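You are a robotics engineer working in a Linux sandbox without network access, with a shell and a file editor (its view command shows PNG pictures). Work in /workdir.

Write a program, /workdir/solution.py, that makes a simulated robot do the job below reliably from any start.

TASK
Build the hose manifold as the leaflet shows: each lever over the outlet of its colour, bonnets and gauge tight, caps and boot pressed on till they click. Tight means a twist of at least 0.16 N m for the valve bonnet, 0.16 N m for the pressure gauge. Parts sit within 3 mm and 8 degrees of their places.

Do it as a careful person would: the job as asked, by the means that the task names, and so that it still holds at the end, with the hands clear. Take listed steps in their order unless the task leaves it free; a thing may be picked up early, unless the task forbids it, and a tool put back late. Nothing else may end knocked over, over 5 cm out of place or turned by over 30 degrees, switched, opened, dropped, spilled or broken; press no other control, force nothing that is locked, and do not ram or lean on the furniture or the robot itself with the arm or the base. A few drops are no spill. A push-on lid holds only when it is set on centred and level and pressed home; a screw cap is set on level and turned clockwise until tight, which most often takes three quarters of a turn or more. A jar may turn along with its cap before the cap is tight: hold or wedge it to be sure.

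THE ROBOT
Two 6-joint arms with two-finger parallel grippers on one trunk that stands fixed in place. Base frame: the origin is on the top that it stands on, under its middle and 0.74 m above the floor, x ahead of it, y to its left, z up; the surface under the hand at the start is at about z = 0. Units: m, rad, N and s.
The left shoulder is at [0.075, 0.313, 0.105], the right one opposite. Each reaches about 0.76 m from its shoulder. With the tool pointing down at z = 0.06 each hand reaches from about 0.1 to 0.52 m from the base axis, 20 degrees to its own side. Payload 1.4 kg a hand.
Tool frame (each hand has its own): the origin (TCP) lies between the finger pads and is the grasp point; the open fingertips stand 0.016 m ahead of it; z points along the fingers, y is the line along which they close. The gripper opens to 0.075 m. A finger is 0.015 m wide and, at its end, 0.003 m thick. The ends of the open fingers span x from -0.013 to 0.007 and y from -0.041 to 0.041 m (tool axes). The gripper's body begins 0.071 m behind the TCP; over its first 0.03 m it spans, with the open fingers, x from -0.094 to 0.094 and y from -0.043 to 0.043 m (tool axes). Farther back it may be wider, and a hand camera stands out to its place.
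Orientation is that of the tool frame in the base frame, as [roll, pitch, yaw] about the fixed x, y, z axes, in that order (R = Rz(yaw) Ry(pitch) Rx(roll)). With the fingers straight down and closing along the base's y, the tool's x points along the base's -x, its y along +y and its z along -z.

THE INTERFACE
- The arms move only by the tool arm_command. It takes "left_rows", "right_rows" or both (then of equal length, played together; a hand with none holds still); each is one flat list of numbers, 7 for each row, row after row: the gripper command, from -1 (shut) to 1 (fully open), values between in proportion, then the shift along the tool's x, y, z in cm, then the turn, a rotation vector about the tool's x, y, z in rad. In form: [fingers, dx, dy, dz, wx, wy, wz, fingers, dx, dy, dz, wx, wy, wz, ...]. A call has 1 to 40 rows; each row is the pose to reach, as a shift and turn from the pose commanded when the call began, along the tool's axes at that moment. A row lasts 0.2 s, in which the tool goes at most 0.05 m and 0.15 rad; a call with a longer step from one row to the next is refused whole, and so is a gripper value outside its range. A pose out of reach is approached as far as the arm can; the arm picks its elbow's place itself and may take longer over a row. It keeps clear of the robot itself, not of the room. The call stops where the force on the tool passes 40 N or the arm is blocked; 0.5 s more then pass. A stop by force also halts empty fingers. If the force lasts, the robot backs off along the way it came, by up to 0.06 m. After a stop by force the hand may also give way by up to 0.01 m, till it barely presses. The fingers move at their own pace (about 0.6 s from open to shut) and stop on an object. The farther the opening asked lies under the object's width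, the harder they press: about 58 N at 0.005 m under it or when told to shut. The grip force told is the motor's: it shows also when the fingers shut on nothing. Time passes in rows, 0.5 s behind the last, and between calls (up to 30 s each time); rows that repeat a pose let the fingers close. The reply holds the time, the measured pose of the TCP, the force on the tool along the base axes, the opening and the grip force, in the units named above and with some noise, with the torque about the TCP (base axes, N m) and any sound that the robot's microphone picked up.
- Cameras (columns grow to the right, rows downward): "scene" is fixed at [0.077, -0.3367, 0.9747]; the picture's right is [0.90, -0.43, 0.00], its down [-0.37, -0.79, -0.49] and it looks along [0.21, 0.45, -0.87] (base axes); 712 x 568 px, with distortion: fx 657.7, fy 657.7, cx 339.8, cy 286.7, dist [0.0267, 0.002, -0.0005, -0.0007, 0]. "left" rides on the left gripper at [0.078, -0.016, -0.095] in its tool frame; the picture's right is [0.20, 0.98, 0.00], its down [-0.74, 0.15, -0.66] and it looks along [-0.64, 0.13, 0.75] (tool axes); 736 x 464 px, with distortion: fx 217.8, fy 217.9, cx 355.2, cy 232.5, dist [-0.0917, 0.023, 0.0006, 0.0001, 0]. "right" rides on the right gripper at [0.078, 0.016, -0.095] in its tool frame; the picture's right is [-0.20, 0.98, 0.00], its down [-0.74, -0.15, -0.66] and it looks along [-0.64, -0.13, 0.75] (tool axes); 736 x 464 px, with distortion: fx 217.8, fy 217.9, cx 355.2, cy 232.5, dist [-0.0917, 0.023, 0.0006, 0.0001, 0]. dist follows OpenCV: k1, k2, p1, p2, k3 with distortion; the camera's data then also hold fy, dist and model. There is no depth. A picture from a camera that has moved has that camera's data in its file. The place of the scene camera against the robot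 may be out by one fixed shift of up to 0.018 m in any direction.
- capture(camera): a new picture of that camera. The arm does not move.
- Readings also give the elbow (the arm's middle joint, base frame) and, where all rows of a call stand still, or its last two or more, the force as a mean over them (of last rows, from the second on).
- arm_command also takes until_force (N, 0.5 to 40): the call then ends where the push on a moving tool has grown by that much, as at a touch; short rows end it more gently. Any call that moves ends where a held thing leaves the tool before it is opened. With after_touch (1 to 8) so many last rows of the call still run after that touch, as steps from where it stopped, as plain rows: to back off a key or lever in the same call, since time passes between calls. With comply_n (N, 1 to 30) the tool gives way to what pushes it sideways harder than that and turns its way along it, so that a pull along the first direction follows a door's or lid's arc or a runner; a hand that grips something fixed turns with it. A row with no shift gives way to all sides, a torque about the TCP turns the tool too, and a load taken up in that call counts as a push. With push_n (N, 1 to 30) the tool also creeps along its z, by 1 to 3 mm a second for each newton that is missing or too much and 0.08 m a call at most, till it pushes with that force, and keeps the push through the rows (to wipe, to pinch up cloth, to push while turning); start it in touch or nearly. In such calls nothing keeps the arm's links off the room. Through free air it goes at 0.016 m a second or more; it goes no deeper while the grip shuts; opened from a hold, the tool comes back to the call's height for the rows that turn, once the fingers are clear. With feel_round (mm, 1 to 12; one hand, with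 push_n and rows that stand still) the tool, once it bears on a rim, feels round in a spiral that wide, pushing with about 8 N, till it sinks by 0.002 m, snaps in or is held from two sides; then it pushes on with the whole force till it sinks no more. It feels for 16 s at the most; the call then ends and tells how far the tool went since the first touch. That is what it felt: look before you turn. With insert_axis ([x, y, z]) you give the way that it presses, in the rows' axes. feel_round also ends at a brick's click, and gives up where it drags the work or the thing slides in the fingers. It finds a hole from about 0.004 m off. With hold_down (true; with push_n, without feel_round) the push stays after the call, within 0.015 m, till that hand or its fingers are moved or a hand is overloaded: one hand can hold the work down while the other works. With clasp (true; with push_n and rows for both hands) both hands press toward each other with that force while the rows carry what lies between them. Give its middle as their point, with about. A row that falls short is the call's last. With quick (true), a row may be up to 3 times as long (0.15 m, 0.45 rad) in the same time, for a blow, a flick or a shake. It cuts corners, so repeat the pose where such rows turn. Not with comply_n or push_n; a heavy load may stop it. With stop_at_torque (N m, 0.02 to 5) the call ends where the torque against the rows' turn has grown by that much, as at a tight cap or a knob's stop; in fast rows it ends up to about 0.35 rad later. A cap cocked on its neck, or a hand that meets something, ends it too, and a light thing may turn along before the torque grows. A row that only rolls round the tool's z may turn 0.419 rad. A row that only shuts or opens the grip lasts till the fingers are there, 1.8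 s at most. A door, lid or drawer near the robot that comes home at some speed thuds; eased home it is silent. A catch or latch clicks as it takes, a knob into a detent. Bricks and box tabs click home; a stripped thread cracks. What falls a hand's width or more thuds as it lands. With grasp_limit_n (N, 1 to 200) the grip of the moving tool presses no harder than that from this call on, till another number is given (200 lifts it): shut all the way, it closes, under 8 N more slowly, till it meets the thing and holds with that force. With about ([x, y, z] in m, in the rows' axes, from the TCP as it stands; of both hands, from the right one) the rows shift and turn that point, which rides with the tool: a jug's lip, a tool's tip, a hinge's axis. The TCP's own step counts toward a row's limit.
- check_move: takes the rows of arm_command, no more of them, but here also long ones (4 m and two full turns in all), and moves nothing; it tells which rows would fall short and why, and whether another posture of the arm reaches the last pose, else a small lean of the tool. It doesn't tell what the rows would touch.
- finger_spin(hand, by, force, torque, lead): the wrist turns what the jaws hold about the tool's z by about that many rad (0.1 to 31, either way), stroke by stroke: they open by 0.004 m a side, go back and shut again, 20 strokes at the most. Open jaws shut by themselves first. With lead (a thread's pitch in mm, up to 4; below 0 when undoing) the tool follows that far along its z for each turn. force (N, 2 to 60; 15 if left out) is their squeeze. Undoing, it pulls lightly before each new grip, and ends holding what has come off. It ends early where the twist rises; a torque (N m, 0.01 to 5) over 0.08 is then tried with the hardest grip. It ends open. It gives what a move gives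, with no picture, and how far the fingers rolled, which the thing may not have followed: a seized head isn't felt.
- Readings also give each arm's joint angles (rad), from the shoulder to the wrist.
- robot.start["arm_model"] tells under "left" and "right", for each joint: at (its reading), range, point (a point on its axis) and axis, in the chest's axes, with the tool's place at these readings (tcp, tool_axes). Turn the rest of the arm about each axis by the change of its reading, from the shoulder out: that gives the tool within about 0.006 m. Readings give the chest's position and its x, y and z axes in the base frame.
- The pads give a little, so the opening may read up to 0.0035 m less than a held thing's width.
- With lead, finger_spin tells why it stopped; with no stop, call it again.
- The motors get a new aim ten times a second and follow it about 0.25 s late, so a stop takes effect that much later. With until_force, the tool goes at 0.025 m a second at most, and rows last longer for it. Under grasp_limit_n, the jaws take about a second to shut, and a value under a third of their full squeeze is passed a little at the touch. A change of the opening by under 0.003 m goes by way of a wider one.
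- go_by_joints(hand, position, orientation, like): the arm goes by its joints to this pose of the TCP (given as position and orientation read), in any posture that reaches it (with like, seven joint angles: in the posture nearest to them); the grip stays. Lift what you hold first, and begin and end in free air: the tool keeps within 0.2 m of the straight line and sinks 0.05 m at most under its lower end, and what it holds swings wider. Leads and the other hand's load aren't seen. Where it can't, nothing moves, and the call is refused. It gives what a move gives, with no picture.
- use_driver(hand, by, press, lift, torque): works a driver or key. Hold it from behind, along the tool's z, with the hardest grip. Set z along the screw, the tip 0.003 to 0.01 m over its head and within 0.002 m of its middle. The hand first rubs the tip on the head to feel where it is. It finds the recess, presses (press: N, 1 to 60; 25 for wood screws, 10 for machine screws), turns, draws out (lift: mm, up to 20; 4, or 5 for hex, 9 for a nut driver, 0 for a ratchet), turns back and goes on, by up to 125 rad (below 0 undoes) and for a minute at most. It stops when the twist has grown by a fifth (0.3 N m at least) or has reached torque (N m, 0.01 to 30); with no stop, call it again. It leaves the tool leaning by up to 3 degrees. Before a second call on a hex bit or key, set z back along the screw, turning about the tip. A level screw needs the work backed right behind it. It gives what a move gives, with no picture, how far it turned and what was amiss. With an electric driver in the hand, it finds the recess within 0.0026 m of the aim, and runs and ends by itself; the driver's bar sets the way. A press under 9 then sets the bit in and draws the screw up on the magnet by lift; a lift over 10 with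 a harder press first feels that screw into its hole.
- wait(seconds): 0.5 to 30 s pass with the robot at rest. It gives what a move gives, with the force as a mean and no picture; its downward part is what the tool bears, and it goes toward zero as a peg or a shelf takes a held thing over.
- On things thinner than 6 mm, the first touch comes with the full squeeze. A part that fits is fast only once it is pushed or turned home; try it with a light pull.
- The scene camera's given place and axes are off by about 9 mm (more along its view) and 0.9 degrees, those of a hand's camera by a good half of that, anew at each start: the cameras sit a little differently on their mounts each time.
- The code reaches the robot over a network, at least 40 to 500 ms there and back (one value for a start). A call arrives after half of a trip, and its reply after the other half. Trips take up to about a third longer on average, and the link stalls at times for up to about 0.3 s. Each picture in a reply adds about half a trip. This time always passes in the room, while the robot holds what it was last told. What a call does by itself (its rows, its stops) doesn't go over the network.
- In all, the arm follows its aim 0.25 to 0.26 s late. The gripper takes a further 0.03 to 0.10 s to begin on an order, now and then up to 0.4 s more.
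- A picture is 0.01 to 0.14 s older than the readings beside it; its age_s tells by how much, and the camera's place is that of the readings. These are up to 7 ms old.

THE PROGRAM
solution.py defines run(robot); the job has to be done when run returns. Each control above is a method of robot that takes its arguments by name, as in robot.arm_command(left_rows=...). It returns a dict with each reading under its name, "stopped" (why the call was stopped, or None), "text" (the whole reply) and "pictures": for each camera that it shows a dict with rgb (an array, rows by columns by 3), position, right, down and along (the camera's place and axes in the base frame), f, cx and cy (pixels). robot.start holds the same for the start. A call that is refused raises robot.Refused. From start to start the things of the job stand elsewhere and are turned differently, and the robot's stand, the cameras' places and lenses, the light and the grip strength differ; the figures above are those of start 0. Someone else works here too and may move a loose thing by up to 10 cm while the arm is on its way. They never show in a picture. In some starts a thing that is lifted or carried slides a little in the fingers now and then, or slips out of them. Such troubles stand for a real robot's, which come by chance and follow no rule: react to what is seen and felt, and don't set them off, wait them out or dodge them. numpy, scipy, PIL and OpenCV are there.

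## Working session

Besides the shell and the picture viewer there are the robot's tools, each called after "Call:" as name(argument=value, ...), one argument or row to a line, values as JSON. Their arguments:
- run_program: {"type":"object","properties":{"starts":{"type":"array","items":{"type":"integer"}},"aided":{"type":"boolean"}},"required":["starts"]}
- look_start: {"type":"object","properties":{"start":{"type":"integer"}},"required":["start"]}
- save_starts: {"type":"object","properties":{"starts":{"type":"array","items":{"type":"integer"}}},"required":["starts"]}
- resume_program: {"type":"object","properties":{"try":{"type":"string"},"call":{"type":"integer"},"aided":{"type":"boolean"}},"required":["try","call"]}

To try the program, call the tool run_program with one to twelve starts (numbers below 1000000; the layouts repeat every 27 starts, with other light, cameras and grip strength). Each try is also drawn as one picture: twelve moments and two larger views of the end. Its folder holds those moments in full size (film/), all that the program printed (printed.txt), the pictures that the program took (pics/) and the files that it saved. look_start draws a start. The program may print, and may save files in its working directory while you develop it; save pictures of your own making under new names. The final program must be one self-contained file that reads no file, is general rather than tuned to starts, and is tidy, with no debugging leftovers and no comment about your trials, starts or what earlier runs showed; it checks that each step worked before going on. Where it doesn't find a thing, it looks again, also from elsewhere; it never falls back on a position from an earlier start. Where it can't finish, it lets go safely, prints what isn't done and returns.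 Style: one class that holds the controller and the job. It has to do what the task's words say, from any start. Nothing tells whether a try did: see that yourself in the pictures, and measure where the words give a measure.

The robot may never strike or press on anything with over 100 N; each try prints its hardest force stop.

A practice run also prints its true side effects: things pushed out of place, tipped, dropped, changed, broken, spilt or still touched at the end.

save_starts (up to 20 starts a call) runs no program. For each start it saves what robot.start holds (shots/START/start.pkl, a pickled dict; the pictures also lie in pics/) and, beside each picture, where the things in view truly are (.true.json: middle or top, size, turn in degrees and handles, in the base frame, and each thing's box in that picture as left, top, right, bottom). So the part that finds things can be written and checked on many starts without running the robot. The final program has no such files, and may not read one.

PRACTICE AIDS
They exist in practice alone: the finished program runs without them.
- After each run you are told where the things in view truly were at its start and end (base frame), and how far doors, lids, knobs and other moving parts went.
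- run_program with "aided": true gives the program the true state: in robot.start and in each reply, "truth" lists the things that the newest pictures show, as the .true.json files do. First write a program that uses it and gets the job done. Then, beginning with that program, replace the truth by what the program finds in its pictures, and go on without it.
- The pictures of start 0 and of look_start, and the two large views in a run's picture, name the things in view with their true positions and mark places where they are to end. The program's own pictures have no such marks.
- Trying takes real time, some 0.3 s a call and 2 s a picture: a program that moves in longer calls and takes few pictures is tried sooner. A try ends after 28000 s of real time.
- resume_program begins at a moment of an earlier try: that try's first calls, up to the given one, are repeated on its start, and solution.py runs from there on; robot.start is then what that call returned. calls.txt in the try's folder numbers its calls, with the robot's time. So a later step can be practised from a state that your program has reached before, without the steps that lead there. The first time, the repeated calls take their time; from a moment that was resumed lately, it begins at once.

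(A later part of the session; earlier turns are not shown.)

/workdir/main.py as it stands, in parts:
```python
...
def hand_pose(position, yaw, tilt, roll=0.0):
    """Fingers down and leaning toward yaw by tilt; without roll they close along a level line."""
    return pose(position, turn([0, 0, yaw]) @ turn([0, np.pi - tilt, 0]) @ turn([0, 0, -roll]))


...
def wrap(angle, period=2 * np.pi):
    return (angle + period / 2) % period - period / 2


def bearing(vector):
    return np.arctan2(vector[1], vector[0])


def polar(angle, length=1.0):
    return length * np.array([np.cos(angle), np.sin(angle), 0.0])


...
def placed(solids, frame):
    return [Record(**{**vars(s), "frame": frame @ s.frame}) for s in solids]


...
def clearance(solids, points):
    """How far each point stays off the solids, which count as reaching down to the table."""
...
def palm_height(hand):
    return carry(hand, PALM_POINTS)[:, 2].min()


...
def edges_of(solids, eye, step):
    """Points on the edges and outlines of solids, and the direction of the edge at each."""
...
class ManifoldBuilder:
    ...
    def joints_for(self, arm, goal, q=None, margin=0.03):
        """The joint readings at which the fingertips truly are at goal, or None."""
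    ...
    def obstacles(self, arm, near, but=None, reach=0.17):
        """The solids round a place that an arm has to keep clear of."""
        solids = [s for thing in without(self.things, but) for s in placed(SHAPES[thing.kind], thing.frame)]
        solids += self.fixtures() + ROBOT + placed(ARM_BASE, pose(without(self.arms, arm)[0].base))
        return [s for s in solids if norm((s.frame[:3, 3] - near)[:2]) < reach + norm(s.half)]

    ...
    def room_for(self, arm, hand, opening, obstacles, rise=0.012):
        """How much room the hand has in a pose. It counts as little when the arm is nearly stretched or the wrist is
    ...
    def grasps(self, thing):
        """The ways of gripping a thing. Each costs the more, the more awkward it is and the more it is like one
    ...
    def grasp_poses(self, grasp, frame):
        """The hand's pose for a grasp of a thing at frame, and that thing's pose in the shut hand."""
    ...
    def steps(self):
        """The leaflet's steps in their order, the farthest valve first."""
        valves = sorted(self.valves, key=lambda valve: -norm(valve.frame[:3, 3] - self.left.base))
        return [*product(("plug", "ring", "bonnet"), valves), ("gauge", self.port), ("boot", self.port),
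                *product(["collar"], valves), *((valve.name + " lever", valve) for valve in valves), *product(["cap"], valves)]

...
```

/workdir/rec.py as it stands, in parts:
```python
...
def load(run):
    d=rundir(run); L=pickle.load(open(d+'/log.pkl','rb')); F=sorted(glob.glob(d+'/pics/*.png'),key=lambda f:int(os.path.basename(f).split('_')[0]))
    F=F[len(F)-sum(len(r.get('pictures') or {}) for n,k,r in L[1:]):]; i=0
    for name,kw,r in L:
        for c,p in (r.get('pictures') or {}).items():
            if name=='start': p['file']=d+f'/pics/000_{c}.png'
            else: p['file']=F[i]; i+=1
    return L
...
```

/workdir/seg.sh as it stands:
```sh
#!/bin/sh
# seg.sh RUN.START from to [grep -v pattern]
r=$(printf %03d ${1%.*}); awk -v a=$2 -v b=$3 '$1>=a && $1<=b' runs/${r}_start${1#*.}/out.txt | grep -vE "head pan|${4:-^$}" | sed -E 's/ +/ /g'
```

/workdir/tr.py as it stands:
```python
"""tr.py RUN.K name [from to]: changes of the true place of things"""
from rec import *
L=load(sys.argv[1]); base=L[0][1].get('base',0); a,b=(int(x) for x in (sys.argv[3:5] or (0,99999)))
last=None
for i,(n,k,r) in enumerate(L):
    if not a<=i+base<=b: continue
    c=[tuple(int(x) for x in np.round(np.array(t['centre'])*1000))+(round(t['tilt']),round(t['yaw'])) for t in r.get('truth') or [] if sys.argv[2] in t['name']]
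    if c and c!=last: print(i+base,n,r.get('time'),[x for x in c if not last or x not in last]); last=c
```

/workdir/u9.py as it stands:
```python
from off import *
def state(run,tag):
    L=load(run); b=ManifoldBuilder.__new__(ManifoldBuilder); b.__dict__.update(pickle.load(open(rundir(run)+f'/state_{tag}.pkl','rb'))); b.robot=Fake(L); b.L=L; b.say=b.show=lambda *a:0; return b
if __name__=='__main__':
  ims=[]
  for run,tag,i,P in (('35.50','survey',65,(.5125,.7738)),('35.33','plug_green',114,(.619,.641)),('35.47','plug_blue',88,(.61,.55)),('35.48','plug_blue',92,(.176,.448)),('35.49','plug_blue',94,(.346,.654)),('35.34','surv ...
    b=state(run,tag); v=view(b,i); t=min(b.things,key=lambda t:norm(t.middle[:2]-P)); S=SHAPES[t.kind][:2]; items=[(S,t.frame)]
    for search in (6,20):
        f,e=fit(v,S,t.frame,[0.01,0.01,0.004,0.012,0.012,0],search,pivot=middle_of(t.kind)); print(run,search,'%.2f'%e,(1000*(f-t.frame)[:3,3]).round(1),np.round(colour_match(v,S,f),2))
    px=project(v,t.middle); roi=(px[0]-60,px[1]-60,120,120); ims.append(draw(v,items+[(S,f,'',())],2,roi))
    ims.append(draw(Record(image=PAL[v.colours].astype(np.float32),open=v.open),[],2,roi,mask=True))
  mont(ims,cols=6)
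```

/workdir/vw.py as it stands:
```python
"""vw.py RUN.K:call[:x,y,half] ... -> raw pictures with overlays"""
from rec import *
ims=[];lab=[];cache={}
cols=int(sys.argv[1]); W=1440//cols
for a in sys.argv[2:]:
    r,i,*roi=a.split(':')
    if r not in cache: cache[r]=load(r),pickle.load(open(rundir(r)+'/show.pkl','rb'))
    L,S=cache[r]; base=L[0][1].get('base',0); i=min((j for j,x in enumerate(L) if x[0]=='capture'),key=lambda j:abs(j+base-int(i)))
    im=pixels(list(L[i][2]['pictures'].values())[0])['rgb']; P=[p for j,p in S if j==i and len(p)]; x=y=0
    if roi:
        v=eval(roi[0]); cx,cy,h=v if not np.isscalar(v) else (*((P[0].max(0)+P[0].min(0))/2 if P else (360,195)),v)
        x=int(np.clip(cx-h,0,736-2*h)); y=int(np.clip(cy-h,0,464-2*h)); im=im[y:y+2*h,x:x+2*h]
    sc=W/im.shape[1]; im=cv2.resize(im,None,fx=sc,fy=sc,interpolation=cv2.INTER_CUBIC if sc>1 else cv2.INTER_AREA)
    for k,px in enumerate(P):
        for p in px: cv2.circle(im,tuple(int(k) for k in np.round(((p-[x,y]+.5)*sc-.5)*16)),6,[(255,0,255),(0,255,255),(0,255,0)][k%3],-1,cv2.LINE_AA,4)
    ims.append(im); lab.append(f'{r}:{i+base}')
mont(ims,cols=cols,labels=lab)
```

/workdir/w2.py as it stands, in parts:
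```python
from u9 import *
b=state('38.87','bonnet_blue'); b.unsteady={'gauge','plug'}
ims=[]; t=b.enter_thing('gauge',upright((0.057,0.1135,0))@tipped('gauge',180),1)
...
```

View /workdir/runs/040_start42/film.png

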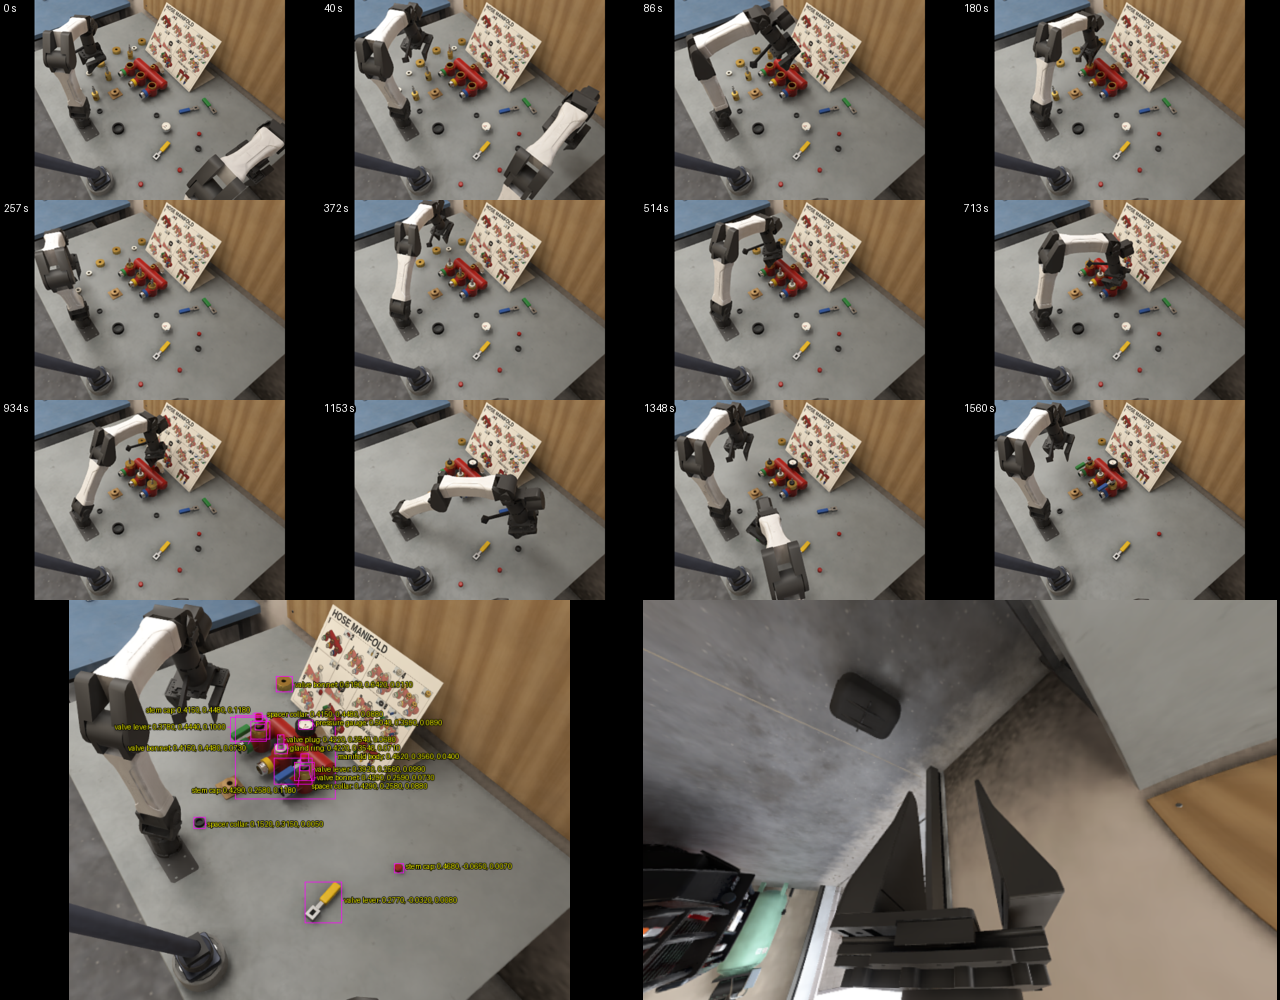

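```bash
cd /workdir && export OMP_NUM_THREADS=1 OPENBLAS_NUM_THREADS=1; cat > w5.py <<'E'
from u9 import *
b=state('40.42','bonnet_blue'); b.room_by_robot=lambda a,h:1
t=[t for t in b.things if t.kind=='bonnet'][0]; print(t.middle,t.support, norm((t.middle-b.left.base)[:2])); arm=b.left
ob=b.obstacles(arm,t.middle,but=t); print(len(ob),[ (s.frame[:3,3].round(3),s.half) for s in ob])
out=bearing(t.middle-arm.base); print(np.degrees(out))
for g in b.grasps(t):
    if g.arm is arm and abs(wrap(g.yaw-out))<0.6:
        h,ih=b.grasp_poses(g,t.frame); q=b.joints_for(arm,h)
        if q is not None: print('%.0f %.0f'%tuple(np.degrees([wrap(g.yaw-out),g.tilt])),'room %.1f noobs %.1f'%(1000*b.room_for(arm,h,g.opening,ob),1000*b.room_for(arm,h,g.opening,[])),np.degrees(q).round(),'palm %.0f'%(1000*palm_height(h)))
for roll in (90,-90):
  for tilt in range(40,65,4):
    h=hand_pose(t.middle*[1,1,0]+UP*0.0244,out,rad(tilt),rad(roll)); q=b.joints_for(arm,h); print(roll,tilt,None if q is None else np.degrees(q).round(),'%.1f %.1f'%(1000*b.room_for(arm,h,0,ob),1000*b.room_for(arm,h,0,[])))
rim = edges_of(placed(SHAPES['bonnet'], t.frame), t.middle + UP, 0.01)[0]
print([round(1000*clearance(ob,rim+polar(out+rad(a),-l)).min()) for a in range(-60,61,20) for l in (0,0.025,0.05,0.09)])
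E
python3 w5.py; python3 vw.py 2 40.42:446 40.42:444 40.42:456 40.42:458 >/dev/null; grep -A3 '"name": "[a-z ]*leaflet\|card' -i shots/15/*.true.json | head; ls shots/15 shots/15/pics
```

```text
[0.6141 0.6451 0.0107] 6.126458 0.6528088836793557
8 [(array([0.615, 0.656, 0.016]), np.float64(0.01575)), (array([0.615, 0.656, 0.016]), np.float64(0.007)), (array([0.615, 0.656, 0.016]), array([0.0057, 0.0038])), (array([0.615, 0.656, 0.016]), np.float64(0.0032500000000000003)), (array([0.586, 0.646, 0.   ]), array([0.0133, 0.0111])), (array([0.607, 0.656, 0.   ]), array([0.01  , 0.0053])), (array([0.64 , 0.673, 0.   ]), array([0.0273, 0.0093])), (array([ 0.695,  0.378, -0.034]), array([0.1  , 0.215]))]
31.923301145727677
-30 49 room -1000.0 noobs -1000.0 [-37.  70.  28.  40.  64. -22.] palm -5
-30 52 room -1000.0 noobs -1000.0 [-37.  65.  41.  29.  63. -21.] palm -11
-30 55 room -1000.0 noobs -1000.0 [-38.  62.  49.  21.  61. -20.] palm -18
-30 58 room -1000.0 noobs -1000.0 [-38.  60.  55.  14.  60. -19.] palm -24
-30 61 room -1000.0 noobs -1000.0 [-39.  58.  61.   7.  58. -17.] palm -31
-30 64 room -1000.0 noobs -1000.0 [-39.  57.  65.   0.  57. -16.] palm -37
-30 67 room -1000.0 noobs -1000.0 [-39.  57.  69.  -6.  56. -14.] palm -43
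-15 46 room -1000.0 noobs 3.2 [-34.  67.  35.  35.  78.  -9.] palm 2
-15 49 room -1000.0 noobs -1000.0 [-34.  62.  46.  26.  77.  -9.] palm -5
-15 52 room -1000.0 noobs -1000.0 [-35.  59.  54.  18.  76.  -9.] palm -11
-15 55 room -1000.0 noobs -1000.0 [-35.  56.  60.  11.  75.  -8.] palm -18
-15 58 room -1000.0 noobs -1000.0 [-35.  55.  66.   4.  75.  -7.] palm -24
-15 61 room -1000.0 noobs -1000.0 [-35.  54.  71.  -3.  74.  -7.] palm -31
-15 64 room -1000.0 noobs -1000.0 [-35.  53.  75.  -9.  73.  -6.] palm -37
-15 67 room -1000.0 noobs -1000.0 [-36.  53.  78. -15.  73.  -5.] palm -43
0 43 room -1000.0 noobs -1000.0 [-31.  72.  23.  44.  90.   3.] palm 9
0 46 room -1000.0 noobs 5.9 [-31.  64.  40.  31.  90.   3.] palm 2
0 49 room -1000.0 noobs -1000.0 [-31.  60.  50.  22.  90.   3.] palm -5
0 52 room -1000.0 noobs -1000.0 [-31.  57.  57.  15.  90.   3.] palm -11
0 55 room -1000.0 noobs -1000.0 [-31.  55.  64.   8.  90.   3.] palm -18
0 58 room -1000.0 noobs -1000.0 [-31.  53.  69.   1.  90.   3.] palm -24
0 61 room -1000.0 noobs -1000.0 [-31.  52.  74.  -6.  90.   3.] palm -31
0 64 room -1000.0 noobs -1000.0 [-31.  52.  78. -12.  90.   3.] palm -37
0 67 room -1000.0 noobs -1000.0 [-31.  51.  81. -18.  90.   3.] palm -43
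15 46 room -1000.0 noobs 2.9 [-29.  67.  34.  36. 103.  15.] palm 2
15 49 room -1000.0 noobs -1000.0 [-29.  62.  45.  26. 104.  15.] palm -5
15 52 room -1000.0 noobs -1000.0 [-28.  59.  53.  18. 104.  14.] palm -11
15 55 room -1000.0 noobs -1000.0 [-28.  57.  60.  11. 105.  14.] palm -18
15 58 room -1000.0 noobs -1000.0 [-28.  55.  65.   4. 106.  13.] palm -24
15 61 room -1000.0 noobs -1000.0 [-28.  54.  70.  -3. 107.  12.] palm -31
15 64 room -1000.0 noobs -1000.0 [-27.  53.  74.  -9. 107.  11.] palm -37
15 67 room -1000.0 noobs -1000.0 [-27.  53.  78. -15. 108.  10.] palm -43
30 49 room -1000.0 noobs -1000.0 [-26.  72.  25.  41. 116.  28.] palm -5
30 52 room -1000.0 noobs -1000.0 [-26.  66.  39.  30. 118.  27.] palm -11
30 55 room -1000.0 noobs -1000.0 [-25.  63.  48.  22. 119.  26.] palm -18
30 58 room -1000.0 noobs -1000.0 [-25.  60.  54.  15. 121.  24.] palm -24
30 61 room -1000.0 noobs -1000.0 [-24.  59.  60.   8. 122.  23.] palm -31
30 64 room -1000.0 noobs -1000.0 [-24.  58.  64.   1. 123.  21.] palm -37
30 67 room -1000.0 noobs -1000.0 [-24.  57.  68.  -6. 125.  20.] palm -43
90 40 [-36.  59.  49.  33.  87.  90.] -1000.0 11.3
90 44 [-36.  55.  59.  23.  87.  90.] -1000.0 19.9
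90 48 [-36.  53.  66.  14.  87.  90.] -1000.0 28.2
90 52 [-36.  51.  73.   5.  87.  90.] -1000.0 36.1
90 56 [-36.  50.  78.  -3.  86.  90.] -1000.0 34.8
90 60 [-36.  50.  83. -11.  86.  90.] -1000.0 30.4
90 64 [-36.  50.  87. -19.  86.  91.] -1000.0 26.0
-90 40 [-27.  60.  48.  34.  93. -84.] -1000.0 10.9
-90 44 [-27.  56.  58.  24.  93. -84.] -1000.0 19.4
-90 48 [-27.  53.  66.  14.  94. -84.] -1000.0 27.7
-90 52 [-27.  51.  72.   5.  94. -84.] -1000.0 30.0
-90 56 [-27.  51.  78.  -3.  94. -85.] -1000.0 30.5
-90 60 [-27.  50.  82. -11.  94. -85.] -1000.0 30.4
-90 64 [-27.  50.  86. -19.  95. -85.] -1000.0 26.0
[-10, -10, -7, 25, -10, -9, -7, 16, -10, -10, -10, 6, -10, -10, -9, -1, -10, -10, -9, 0, -10, -10, -7, -4, -10, -10, -17, -32]
shots/15:
pics
start.pkl

shots/15/pics:
000_left.json
000_left.png
000_left.true.json
000_right.json
000_right.png
000_right.true.json
000_scene.json
000_scene.png
000_scene.true.jsongrep: shots/15/*.true.json: No such file or directory
```

View /workdir/v/a.png

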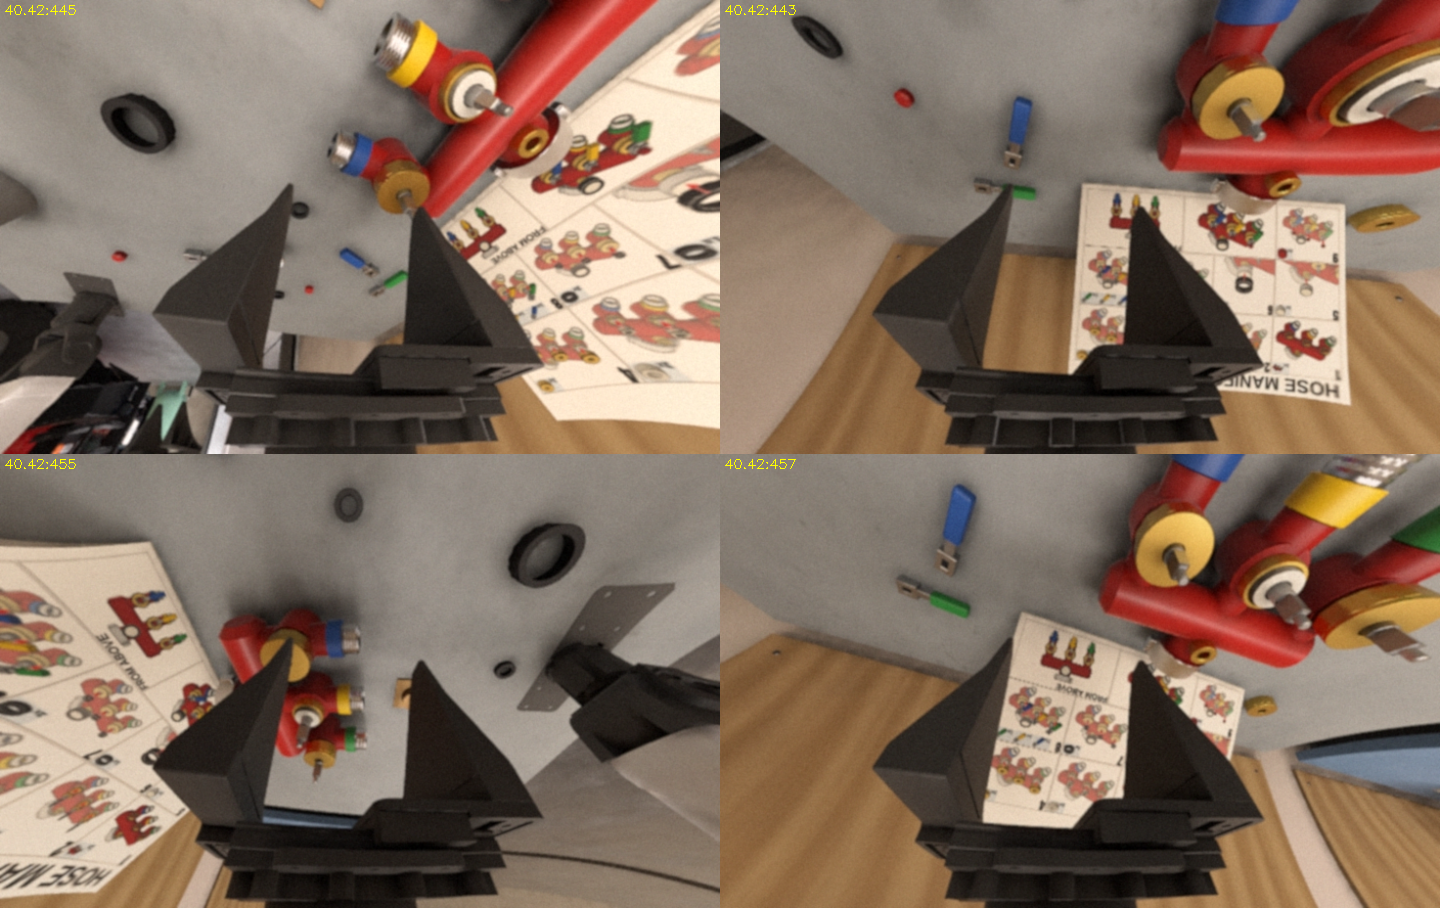

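```bash
cd /workdir && export OMP_NUM_THREADS=1 OPENBLAS_NUM_THREADS=1; cat > w6.py <<'E'
from u9 import *
for d in sorted(glob.glob('runs/040_*')):
    F=sorted(glob.glob(d+'/state_*.pkl'),key=os.path.getmtime); out=[]
    for f in (F[6],F[len(F)//2],F[-1]):
        b=ManifoldBuilder.__new__(ManifoldBuilder); b.__dict__.update(pickle.load(open(f,'rb'))); o=[]
        for kind in SHAPES:
            left=sum(kind==k and k not in s.done for k,s in b.steps())+(kind=='stand')
            T=sorted((t for t in b.things if t.kind==kind),key=lambda t:-t.support)
            o+=['%s%s%.1f'%(kind[:4],'L'*int(t.frame[2,2]<.9),t.support) for t in T[left:]]+['LOW:%s%.1f'%(kind,t.support) for t in T[:left] if t.support<1.2]
        out.append(' '.join(o))
    print(d[-2:],' | '.join(out))
E
python3 w6.py
```

```text
27 gaugL0.2 | gaugL0.2 | gaugL0.2
29  |  | 
30 gaugL0.2 | gaugL0.2 | gaugL0.2
31  |  | 
36 gaug0.3 | gaug0.3 | gaug0.3
38 gaug0.3 | gaug0.3 | gaug0.3
41  |  | 
42 plugL0.3 yell0.2 | plugL0.3 yell0.2 | plugL0.3 yell0.2
43  |  | 
45 yell0.2 | yell0.2 | yell0.2
46 gaugL0.3 |  | 
82  |  | 
```

```bash
cd /workdir && export OMP_NUM_THREADS=1 OPENBLAS_NUM_THREADS=1; cat > w7.py <<'E'
from u9 import *
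for run,i in (('40.42',652),('40.45',840),('39.117',152)):
    L=load(run)
    for k in (i-1,i,i+1):
        n,kw,r=L[k]; print(run,k,n,{a:(len(v)//7 if 'rows' in a else v) for a,v in kw.items()}, r.get('stopped'))
        if k==i: print(r['text'][:1200])
E
python3 w7.py | cut -c1-400
```

```text
40.42 651 capture {'camera': 'left'} None
40.42 652 arm_command {'left_rows': 29} None
time: 1152.0
left_position: [0.397, -0.094, 0.157]
left_orientation: [-3.096, 0.469, 2.335]
left_wrist_force: [-3.5, 4.2, -1.4]
left_torque: [-0.04, -0.06, -0.02]
left_width: 0.0475
left_gripper_force: 0.1
left_joint angles: [0.852, 0.925, 0.0, 0.358, 1.388, 1.546, 0.04]
left_elbow: [0.212, 0.126, 0.2641]
left hand out of reach, approached as far as the arm can: row 25 (row 25: joint 4 at its end (1 is at the shoulder); short by 0.004 m and 0.0 rad)
right_position: [0.2631, -0.4703, 0.1852]
right_orientation: [-3.142, 0.246, 2.445]
right_wrist_force: [-0.4, -0.4, -0.6]
right_torque: [-0.04, 0.01, 0.02]
right_width: 0.0749
right_gripper_force: 0.2
right_joint angles: [-0.698, -0.059, 0.0, 1.628, 1.326, 1.571, -0.002]
right_elbow: [0.0629, -0.303, 0.369]
left joints allow a turn about the tool's z of: [0.175, -0.175]
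chest position: [0.0, -0.0001, 0.1051]
chest axes: [[1.0, 0.0, 0.0], [0.0, 1.0, 0.0], [0.0, 0.0, 1.0]]
40.42 653 arm_command {'left_rows': 2} None
40.45 839 arm_command {'left_rows': 28} None
40.45 840 arm_command {'right_rows': 28} None
time: 1715.5
left_position: [0.2672, 0.4704, 0.1858]
left_orientation: [-3.138, 0.246, -2.471]
left_wrist_force: [1.2, 1.0, 0.5]
left_torque: [0.0, 0.02, -0.02]
left_width: 0.0472
left_gripper_force: 0.0
left_joint angles: [-0.691, -0.047, 0.0, 1.614, 1.328, 1.562, -0.019]
left_elbow: [0.0658, 0.3049, 0.3689]
right_position: [0.5549, -0.1635, 0.0952]
right_orientation: [3.1, 0.316, -2.941]
right_wrist_force: [-7.6, -1.3, -2.2]
right_torque: [0.01, -0.08, 0.0]
right_width: 0.0472
right_gripper_force: 0.0
right_joint angles: [0.257, 1.037, 0.0, 0.375, 1.41, 1.546, 0.054]
right_elbow: [0.299, -0.2371, 0.2389]
right hand out of reach, approached as far as the arm can: row 26 (row 26: joint 4 at its end (1 is at the shoulder); short by 0.007 m and 0.017 rad)
right joints allow a turn about the tool's z of: [0.175, -0.349]
chest position: [-0.0, -0.0, 0.1049]
chest axes: [[1.0, 0.0, 0.0], [0.0, 1.0, 0.0], [0.0, 0.0, 1.0]]
40.45 841 arm_command {'left_rows': 2} None
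39.117 151 arm_command {'left_rows': 40} None
39.117 152 arm_command {'left_rows': 11} None
time: 424.8
left_position: [0.1197, 0.1184, 0.1355]
left_orientation: [-3.105, 0.74, 1.903]
left_wrist_force: [3.4, -1.1, 3.9]
left_torque: [0.14, 0.03, -0.07]
left_width: 0.065
left_gripper_force: 0.0
left_joint angles: [1.208, -0.867, 0.0, 2.41, 0.86, 1.513, -0.024]
left_elbow: [-0.0039, 0.4691, 0.2761]
left hand out of reach, approached as far as the arm can: row 9 (row 9: the arm would meet the robot's body; short by 0.021 m and 0.0 rad)
right_position: [0.2622, -0.4706, 0.1848]
right_orientation: [-3.136, 0.243, 2.445]
right_wrist_force: [-0.9, -0.4, 0.4]
right_torque: [-0.02, -0.01, -0.01]
right_width: 0.075
right_gripper_force: 0.1
right_joint angles: [-0.698, -0.058, 0.0, 1.628, 1.33, 1.576, 0.0]
right_elbow: [0.0642, -0.303, 0.3689]
left joints allow a turn about the tool's z of: [0.0, -2.443]
chest position: [0.0001, -0.0, 0.105]
chest axes: [[1.0, 0.0, 0.0], [0.0, 1.0, 0.0], [0.0, 0.0, 1.0]]
39.117 153 arm_command {'left_rows': 3} None
```

```bash
cd /workdir && export OMP_NUM_THREADS=1 OPENBLAS_NUM_THREADS=1; cat > w7.py <<'E'
from u9 import *
for d in sorted(glob.glob('runs/03[5-8]_*')+glob.glob('runs/040_*')):
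    if not os.path.exists(d+'/lags.pkl'): continue
    G=pickle.load(open(d+'/lags.pkl','rb')); m=min(G,key=lambda g:g[4][2]); c=min(min(q[2] for q in g[5]) for g in G)
    if c<0.42: print(d[5:],'min got %.3f (cmd %.3f) min cmd %.3f'%(m[4][2],m[3][2],c))
E
python3 w7.py; ./seg.sh 40.41 855 900 "steer|touch|station|CHECK" | cut -c1-150; python3 tr.py 40.41 lever 870 1000 | awk '{$2="";$3=""; print}' | uniq -f1 | head; ./seg.sh 40.41 1010 1072 "steer|touch|station|CHECK|TRUTH" | cut -c1-150
```

```text
035_start28 min got 0.489 (cmd 0.444) min cmd 0.306
035_start33 min got 0.230 (cmd 0.234) min cmd 0.221
035_start34 min got 0.346 (cmd 0.311) min cmd 0.282
035_start37 min got 0.455 (cmd 0.406) min cmd 0.406
035_start47 min got 0.353 (cmd 0.365) min cmd 0.352
035_start49 min got 0.384 (cmd 0.343) min cmd 0.343
035_start50 min got 0.372 (cmd 0.396) min cmd 0.347
036_start55 min got 0.339 (cmd 0.324) min cmd 0.324
036_start59 min got 0.346 (cmd 0.361) min cmd 0.304
036_start60 min got 0.360 (cmd 0.364) min cmd 0.309
036_start61 min got 0.257 (cmd 0.280) min cmd 0.276
036_start64 min got 0.303 (cmd 0.316) min cmd 0.316
036_start74 min got 0.485 (cmd 0.482) min cmd 0.342
036_start75 min got 0.330 (cmd 0.302) min cmd 0.302
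036_start77 min got 0.456 (cmd 0.482) min cmd 0.356
038_start102 min got 0.436 (cmd 0.363) min cmd 0.363
038_start105 min got 0.365 (cmd 0.326) min cmd 0.326
038_start86 min got 0.247 (cmd 0.284) min cmd 0.247
038_start87 min got 0.314 (cmd 0.340) min cmd 0.264
038_start89 min got 0.478 (cmd 0.433) min cmd 0.372
038_start91 min got 0.240 (cmd 0.267) min cmd 0.237
038_start93 min got 0.304 (cmd 0.274) min cmd 0.274
038_start94 min got 0.353 (cmd 0.399) min cmd 0.399
038_start98 min got 0.301 (cmd 0.389) min cmd 0.338
040_start27 min got 0.428 (cmd 0.332) min cmd 0.324
040_start29 min got 0.278 (cmd 0.355) min cmd 0.293
040_start30 min got 0.421 (cmd 0.477) min cmd 0.410
040_start31 min got 0.389 (cmd 0.387) min cmd 0.387
040_start36 min got 0.454 (cmd 0.344) min cmd 0.340
040_start38 min got 0.387 (cmd 0.371) min cmd 0.350
040_start42 min got 0.315 (cmd 0.343) min cmd 0.299
040_start43 min got 0.457 (cmd 0.391) min cmd 0.379
040_start45 min got 0.282 (cmd 0.282) min cmd 0.267
040_start46 min got 0.337 (cmd 0.497) min cmd 0.337
040_start82 min got 0.420 (cmd 0.300) min cmd 0.299
855 TRUTH lever [0.389, 0.131, 0.099] -86 4 [0.088, 0.11]
855 == checkpoint lever_blue
855 ===== yellow lever yellow t=1592 real=1661
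862 flats 0.0067
862 TRUTH plug [0.419, 0.229, 0.068] 94 0 [0.016, 0.12]
863 pick yellow lever right [352.7 -355.1 7.5] yaw -73 tilt 10 skew 0 room 56 relay
866 look1 [-0.3 0.4 0.0] 0.74
868 look2 [0.8 -0.5 0.0] 0.58 depth z -1.0
874 TOUCH right 1.2 r 0.30 [0.3 -0.3 -0.2]
875 width 0.0192 [55.6 0.3 -7.7]
877 held 0.56 [56.9 0.6 -7.1] axis [-5.1 18.7]
877 put down yellow lever [140.0 -20.0 0.0] 0 [0.0 0.0 1000.0]
878 TROUBLE the yellow lever slipped out of the fingers
879 >> stopped in row 1 (right hand): the held thing left the tool; the commanded pose is now the measured one
886 TRUTH lever [0.389, 0.131, 0.099] -86 4 [0.088, 0.11]
888 TRUTH lever [0.389, 0.131, 0.099] -86 4 [0.088, 0.11]
890 TRUTH lever [0.389, 0.131, 0.099] -86 4 [0.088, 0.11]
895 flats 0.0067
895 TRUTH plug [0.419, 0.229, 0.068] 94 0 [0.016, 0.12]
896 search yellow lever
870   [(416, -158, 8, 0, 128), (352, -331, 8, 0, 6), (389, 131, 99, 4, -86)]
875   [(351, -331, 8, 2, 6)]
876   [(353, -332, 40, 2, 6)]
878   [(93, 3, 11, 90, -96)]
888   []
890   [(416, -158, 8, 0, 128)]
900   []
902   [(416, -158, 8, 0, 128)]
906   []
916   [(416, -158, 8, 0, 128)]
1014 pick yellow lever left [95.7 31.2 7.5] yaw -11 tilt 22 skew 0 room 8 relay
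1017 not seen
1019 look1 [2.2 -6.1 0.0] 0.42
1022 look2 failed
1024 not seen
1026 look1 [0.8 -0.9 0.0] 0.42
1029 look2 failed
1029 look2 [0.0 -0.0 -0.0] 0.42 depth z -0.0
1036 TOUCH left 0.2 r 0.29 [-0.4 -0.4 0.2]
1037 width 0.0152 [-48.1 0.2 21.0]
1038 TROUBLE the fingers did not get hold of the yellow lever
1052 flats 0.0067
1053 pick yellow lever left [98.3 25.1 7.5] yaw -24 tilt 13 skew -12 room 6 relay
1055 not seen
1057 look1 [4.1 -1.7 0.0] 0.43
1060 look2 [-3.0 10.7 -0.0] 0.41 depth z -9.2
1064 TOUCH left 0.1 r 0.28 [-1.4 5.5 -1.5]
1069 TOUCH left 0.2 r 0.28 [-0.6 0.0 -1.3]
1070 width 0.0155 [-52.1 -0.2 11.9]
1071 TROUBLE the fingers did not get hold of the yellow lever
```

```bash
cd /workdir && export OMP_NUM_THREADS=1 OPENBLAS_NUM_THREADS=1; python3 vw.py 2 40.41:1017 40.41:1019 40.41:1022 "40.41:1019:(106,-1,70)" 40.41:1029 40.41:1057
```

```text
(no output)
```

View /workdir/v/a.png

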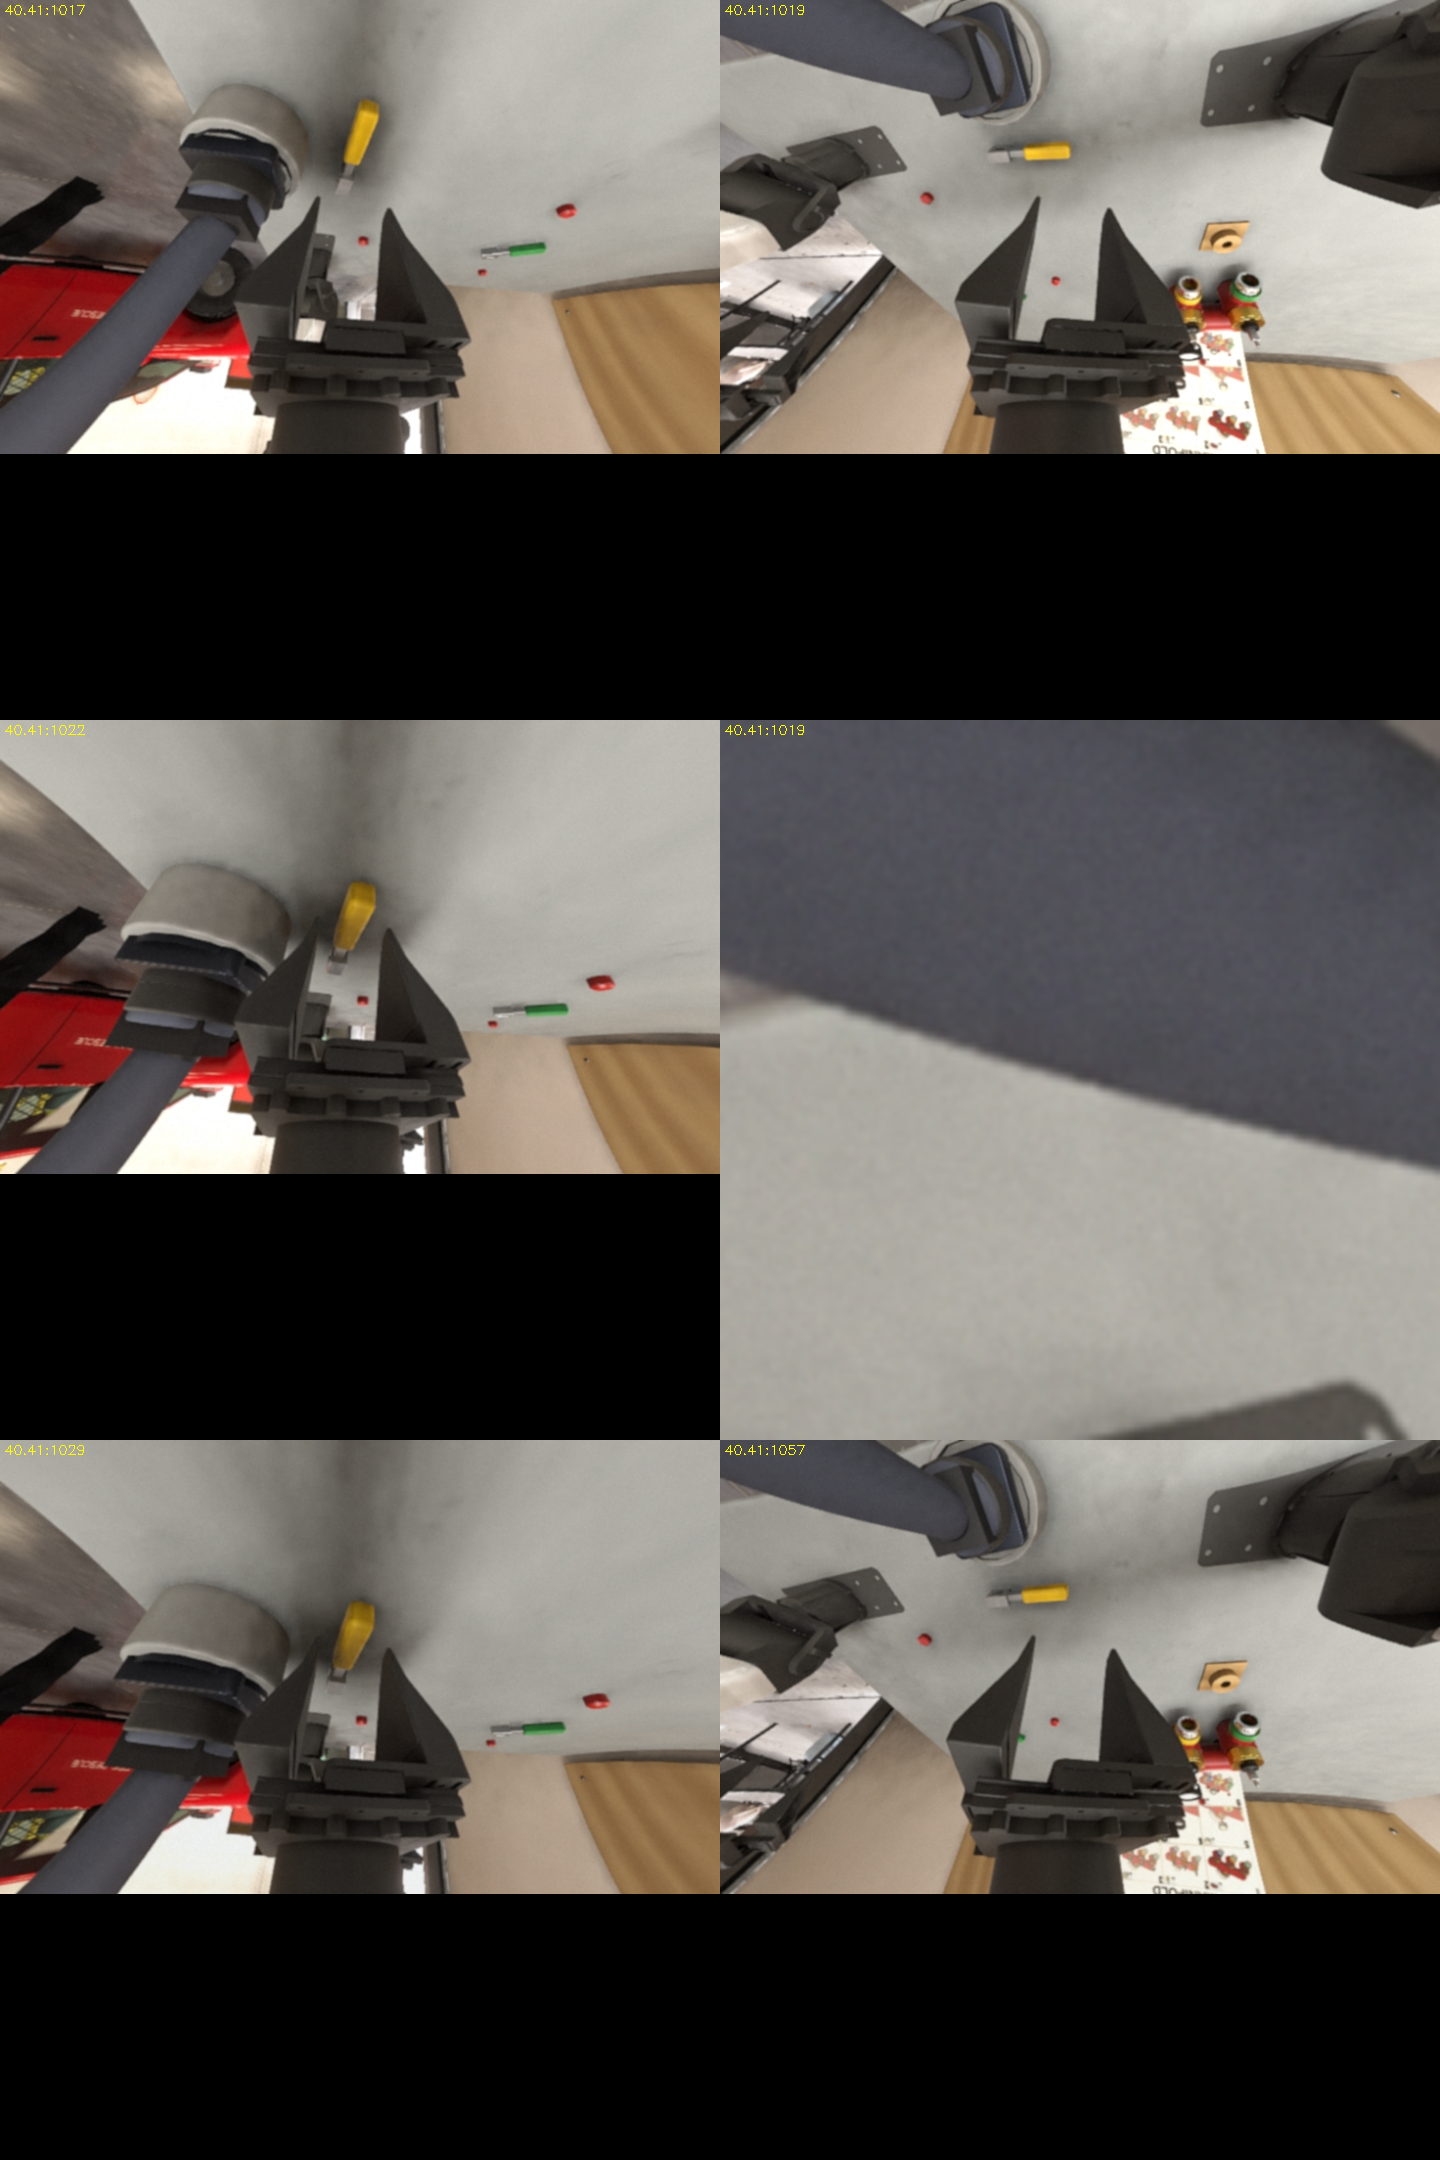

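```bash
cd /workdir && X="steer|touch|station|NEAREST|stroke|more|peck|pull|twisted|check|screw|lowered"; for r in "82 509 650" "31 574 725" "46 774 880"; do set -- $r; echo "## $1"; ./seg.sh 40.$1 $2 $3 "$X" | cut -c1-110; done
```

```text
## 82
509 CHECK bonnet 1.14 [0.1 -0.1 0.9] heading 0.0 fast 1.14 1.14 0.51 0.47 0.15 0.14 0.03
509 TRUTH bonnet [0.396, 0.286, 0.073] -103 0 [0.062, 0.084]
509 ===== gauge port t=998 real=1119
## 31
574 CHECK bonnet 1.17 [0.2 0.1 0.5] heading 0.0 fast 1.17 1.16 0.43 0.39 0.15 0.13 0.13
574 TRUTH bonnet [0.41, 0.395, 0.073] 133 0 [0.062, 0.084]
574 ===== gauge port t=1083 real=1139
693 pick gauge left [159.2 253.0 37.3] yaw 30 tilt 7 skew 0 room 9 direct
697 look1 [1.8 1.0 0.0] 0.81
699 look2 [-0.5 0.2 0.0] 0.64 depth z 2.6
703 width 0.0429 [0.8 -0.7 22.8]
705 held 0.76 [1.3 -0.2 21.4] axis [-11.1 3.0]
707 held 0.91 [1.4 -0.3 21.5] axis [-97.6 -3.1]
716 held 0.93 [1.3 -0.3 21.5] axis [-63.5 -6.2]
## 46
774 CHECK bonnet 1.11 [-0.4 -0.5 0.5] heading 0.0 fast 1.11 1.11 0.40 0.27 0.19 0.06 0.04
774 TRUTH bonnet [0.453, 0.142, 0.073] -127 0 [0.062, 0.084]
774 ===== gauge port t=1211 real=1404
796 pick gauge left [206.2 399.7 37.3] yaw 15 tilt 25 skew 0 room 9 direct
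800 look1 [-0.1 0.7 -0.0] 0.77
803 look2 failed
805 look1 [-0.1 0.6 0.0] 0.78
808 look2 [0.2 -1.0 0.0] 0.47 depth z -0.4
811 width 0.0429 [9.1 -0.2 20.2]
812 >> stopped in row 5 (left hand): the held thing left the tool; the commanded pose is now the measured one
812 TROUBLE the gauge slipped out of the fingers
819 CHECK gauge 0.29 [0.1 0.1 0.5] heading 0.0 0.29 0.22
821 CHECK gauge 0.36 [-0.1 0.1 5.4] heading 0.0 0.34 0.36
823 CHECK gauge 0.23 [0.1 0.1 9.9] heading 0.0 0.18 0.23
823 search gauge
859 pick gauge left [209.9 405.1 37.3] yaw 15 tilt 25 skew 0 room 9 direct
861 look1 [0.6 0.4 0.0] 0.82
864 look2 [0.3 -1.6 0.0] 0.52 depth z -1.4
868 width 0.0429 [9.9 -0.4 21.2]
870 held 0.60 [9.8 0.2 20.3] axis [3.3 -22.2]
872 held 0.73 [9.8 0.5 20.3] axis [-4.6 -6.7]
878 held 0.73 [9.8 0.6 20.2] axis [-6.5 -18.2]
```

```bash
cd /workdir && ./seg.sh 40.45 1170 1353 "steer|touch|check|press|TOUCH" | cut -c1-120; ./seg.sh 40.46 1141 1388 "steer|touch|check|press|TOUCH|station|held|look|flats" | grep -E "=====|CHECK|TRUTH lever|swing|peck.*lever"| cut -c1-120
```

```text
1170 station 0.78 [-0.3 -0.3 -0.0]
1170 CHECK green lever 0.89 [0.3 0.2 -0.6] heading -0.1 0.89 0.87 0.50 0.38
1170 TRUTH lever [0.384, 0.179, 0.099] -87 4 [0.088, 0.11]
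1170 ===== cap blue t=2328 real=2232
1170 pick cap left [233.8 -172.7 5.1] yaw 0 tilt 22 skew 0 room 32 direct
1172 look1 [-1.2 -0.3 0.0] 0.80
1174 look2 [-0.5 1.1 0.0] 0.73 depth z -1.5
1184 width 0.0178 [4.8 0.0 2.1]
1186 held 0.76 [5.1 0.2 2.2] axis [3.1 -5.5]
1188 held 0.76 [5.2 0.2 2.2] axis [-1.0 -2.1]
1188 station 0.38 [-0.5 0.0 -0.0]
1196 held 0.68 [5.2 0.2 2.3] axis [60.8 -42.8]
1196 station 0.43 [0.9 0.1 -0.0]
1204 peck cap 120 0 (0, 0) [6.9 -5.5 -1.2] lag [33.5]
1206 held 0.77 [5.8 0.1 1.5] axis [45.7 -34.6]
1206 station 0.44 [1.1 -0.4 0.0]
1214 peck cap 120 1 (0, 0) [2.5 -2.5 -0.1] lag [73.7]
1223 peck cap 120 2 (1, 0) [-1.4 1.0 -2.0] lag [51.2]
1232 peck cap 120 3 (-1, 0) [-1.7 1.3 -1.7] lag [48.2]
1241 peck cap 120 4 (2, 0) [1.9 -1.0 5.3] lag [59.1]
1242 held 0.55 [2.2 0.9 6.1] axis [-48.8 53.6]
1242 station 0.40 [-0.1 1.5 -0.0]
1250 peck cap 120 5 (-2, 0) [-2.0 2.1 1.6] lag [53.3]
1259 peck cap 120 6 (0.5, 0.8) [1.0 -0.2 5.1] lag [56.3]
1267 peck cap 120 7 (0.5, -0.8) [-0.5 -0.2 5.2] lag [56.9]
1275 peck cap 120 8 (-1, 0.8) [-1.1 1.5 4.6] lag [54.6]
1283 peck cap 120 9 (-1, -0.8) [-2.1 1.2 3.4] lag [57.0]
1291 peck cap 120 10 (3, 0) [1.2 -1.1 5.2] lag [57.8]
1299 peck cap 120 11 (-3, 0) [-2.4 2.5 1.7] lag [49.5]
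1299 TROUBLE the cap would not go on
1300 put down cap [140.0 620.0 0.0] 0 [0.0 0.0 1000.0]
1305 held 0.21 [-15.8 5.7 35.8] axis [0.1 9.3]
1319 station 0.40 [-0.8 -0.4 -0.0]
1319 CHECK cap 0.15 [0.1 0.1 0.2] heading 0.0 0.15 0.14
1319 TRUTH cap [0.189, -0.377, 0.007] 121 0 [0.0, 0.013]
1321 station 0.53 [0.6 -0.1 -0.0]
1321 CHECK cap 0.36 [-0.1 -0.3 6.6] heading 0.0 0.33 0.36
1321 TRUTH cap [0.189, -0.377, 0.007] 121 0 [0.0, 0.013]
1323 station 0.46 [-1.1 -1.3 -0.0]
1323 CHECK cap 0.11 [-0.2 -0.1 -1.6] heading 0.0 0.11 0.09
1323 TRUTH cap [0.189, -0.377, 0.007] 121 0 [0.0, 0.013]
1323 pick cap left [136.5 606.2 5.1] yaw 0 tilt 22 skew 0 room 52 direct
1326 gone
1326 pick cap left [132.5 575.6 5.1] yaw 0 tilt 22 skew 0 room 52 direct
1328 look1 [0.0 -0.1 0.0] 0.94
1330 look2 [1.1 -0.6 0.0] 0.85 depth z -1.5
1336 width 0.0176 [5.5 0.0 1.9]
1338 held 0.76 [4.7 0.1 1.4] axis [1.9 12.0]
1341 held 0.80 [4.7 0.0 1.4] axis [0.3 3.3]
1341 station 0.39 [0.2 1.2 -0.0]
1346 held 0.80 [4.8 0.0 1.4] axis [30.7 -28.5]
1346 station 0.44 [1.3 0.5 -0.0]
1348 peck cap 120 0 (0, 0) [-0.9 0.4 -8.5] lag [30.7]
1349 >> heard: snap
1353 station 0.35 [-0.3 0.1 -0.0]
1353 CHECK cap 1.08 [-0.1 -0.4 0.2] heading 0.0 fast 1.08 0.41
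1353 TRUTH cap [0.43, -0.009, 0.118] 147 0 [0.111, 0.124]
1353 ===== cap yellow t=2628 real=2457
1141 CHECK collar 1.11 [-0.3 -0.1 0.4] heading 0.0 1.11 0.54 0.20 -0.06 0.02
1141 ===== collar green t=1736 real=1923
1209 CHECK collar 1.06 [-0.1 -0.3 0.4] heading 0.0 1.06 0.56 0.22 0.18 0.24
1209 ===== blue lever blue t=1820 real=1998
1278 peck blue lever 120 0 (0, 0) [0.5 -0.4 -8.7] lag [21.7]
1288 peck blue lever 111 0 (0, 0) [0.0 -0.0 -8.8] lag [20.6]
1292 CHECK blue lever 1.00 [-0.2 0.4 -0.5] heading -0.6 1.00 0.64 0.53 0.42
1292 TRUTH lever [0.418, 0.047, 0.099] -89 4 [0.088, 0.11]
1292 ===== yellow lever yellow t=1955 real=2090
1327 peck yellow lever 120 0 (0, 0) [0.4 0.8 -6.0] lag [26.7]
1333 peck yellow lever 111 0 (0, 0) [0.7 -0.2 -9.5] lag [27.9]
1337 CHECK yellow lever 0.89 [0.0 0.2 0.8] heading 0.1 0.89 0.89 0.52 0.42
1337 TRUTH lever [0.417, 0.141, 0.099] -88 4 [0.088, 0.11]
1337 ===== green lever green t=2012 real=2131
1380 peck green lever 120 0 (0, 0) [0.2 -0.8 -8.4] lag [16.6]
1384 peck green lever 111 0 (0, 0) [0.9 0.7 -8.8] lag [15.7]
1388 CHECK green lever 1.03 [0.0 -0.0 2.0] heading -0.1 1.03 0.80 0.57 0.45
1388 TRUTH lever [0.414, 0.236, 0.101] -89 4 [0.09, 0.112]
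1388 ===== cap blue t=2078 real=2178
```

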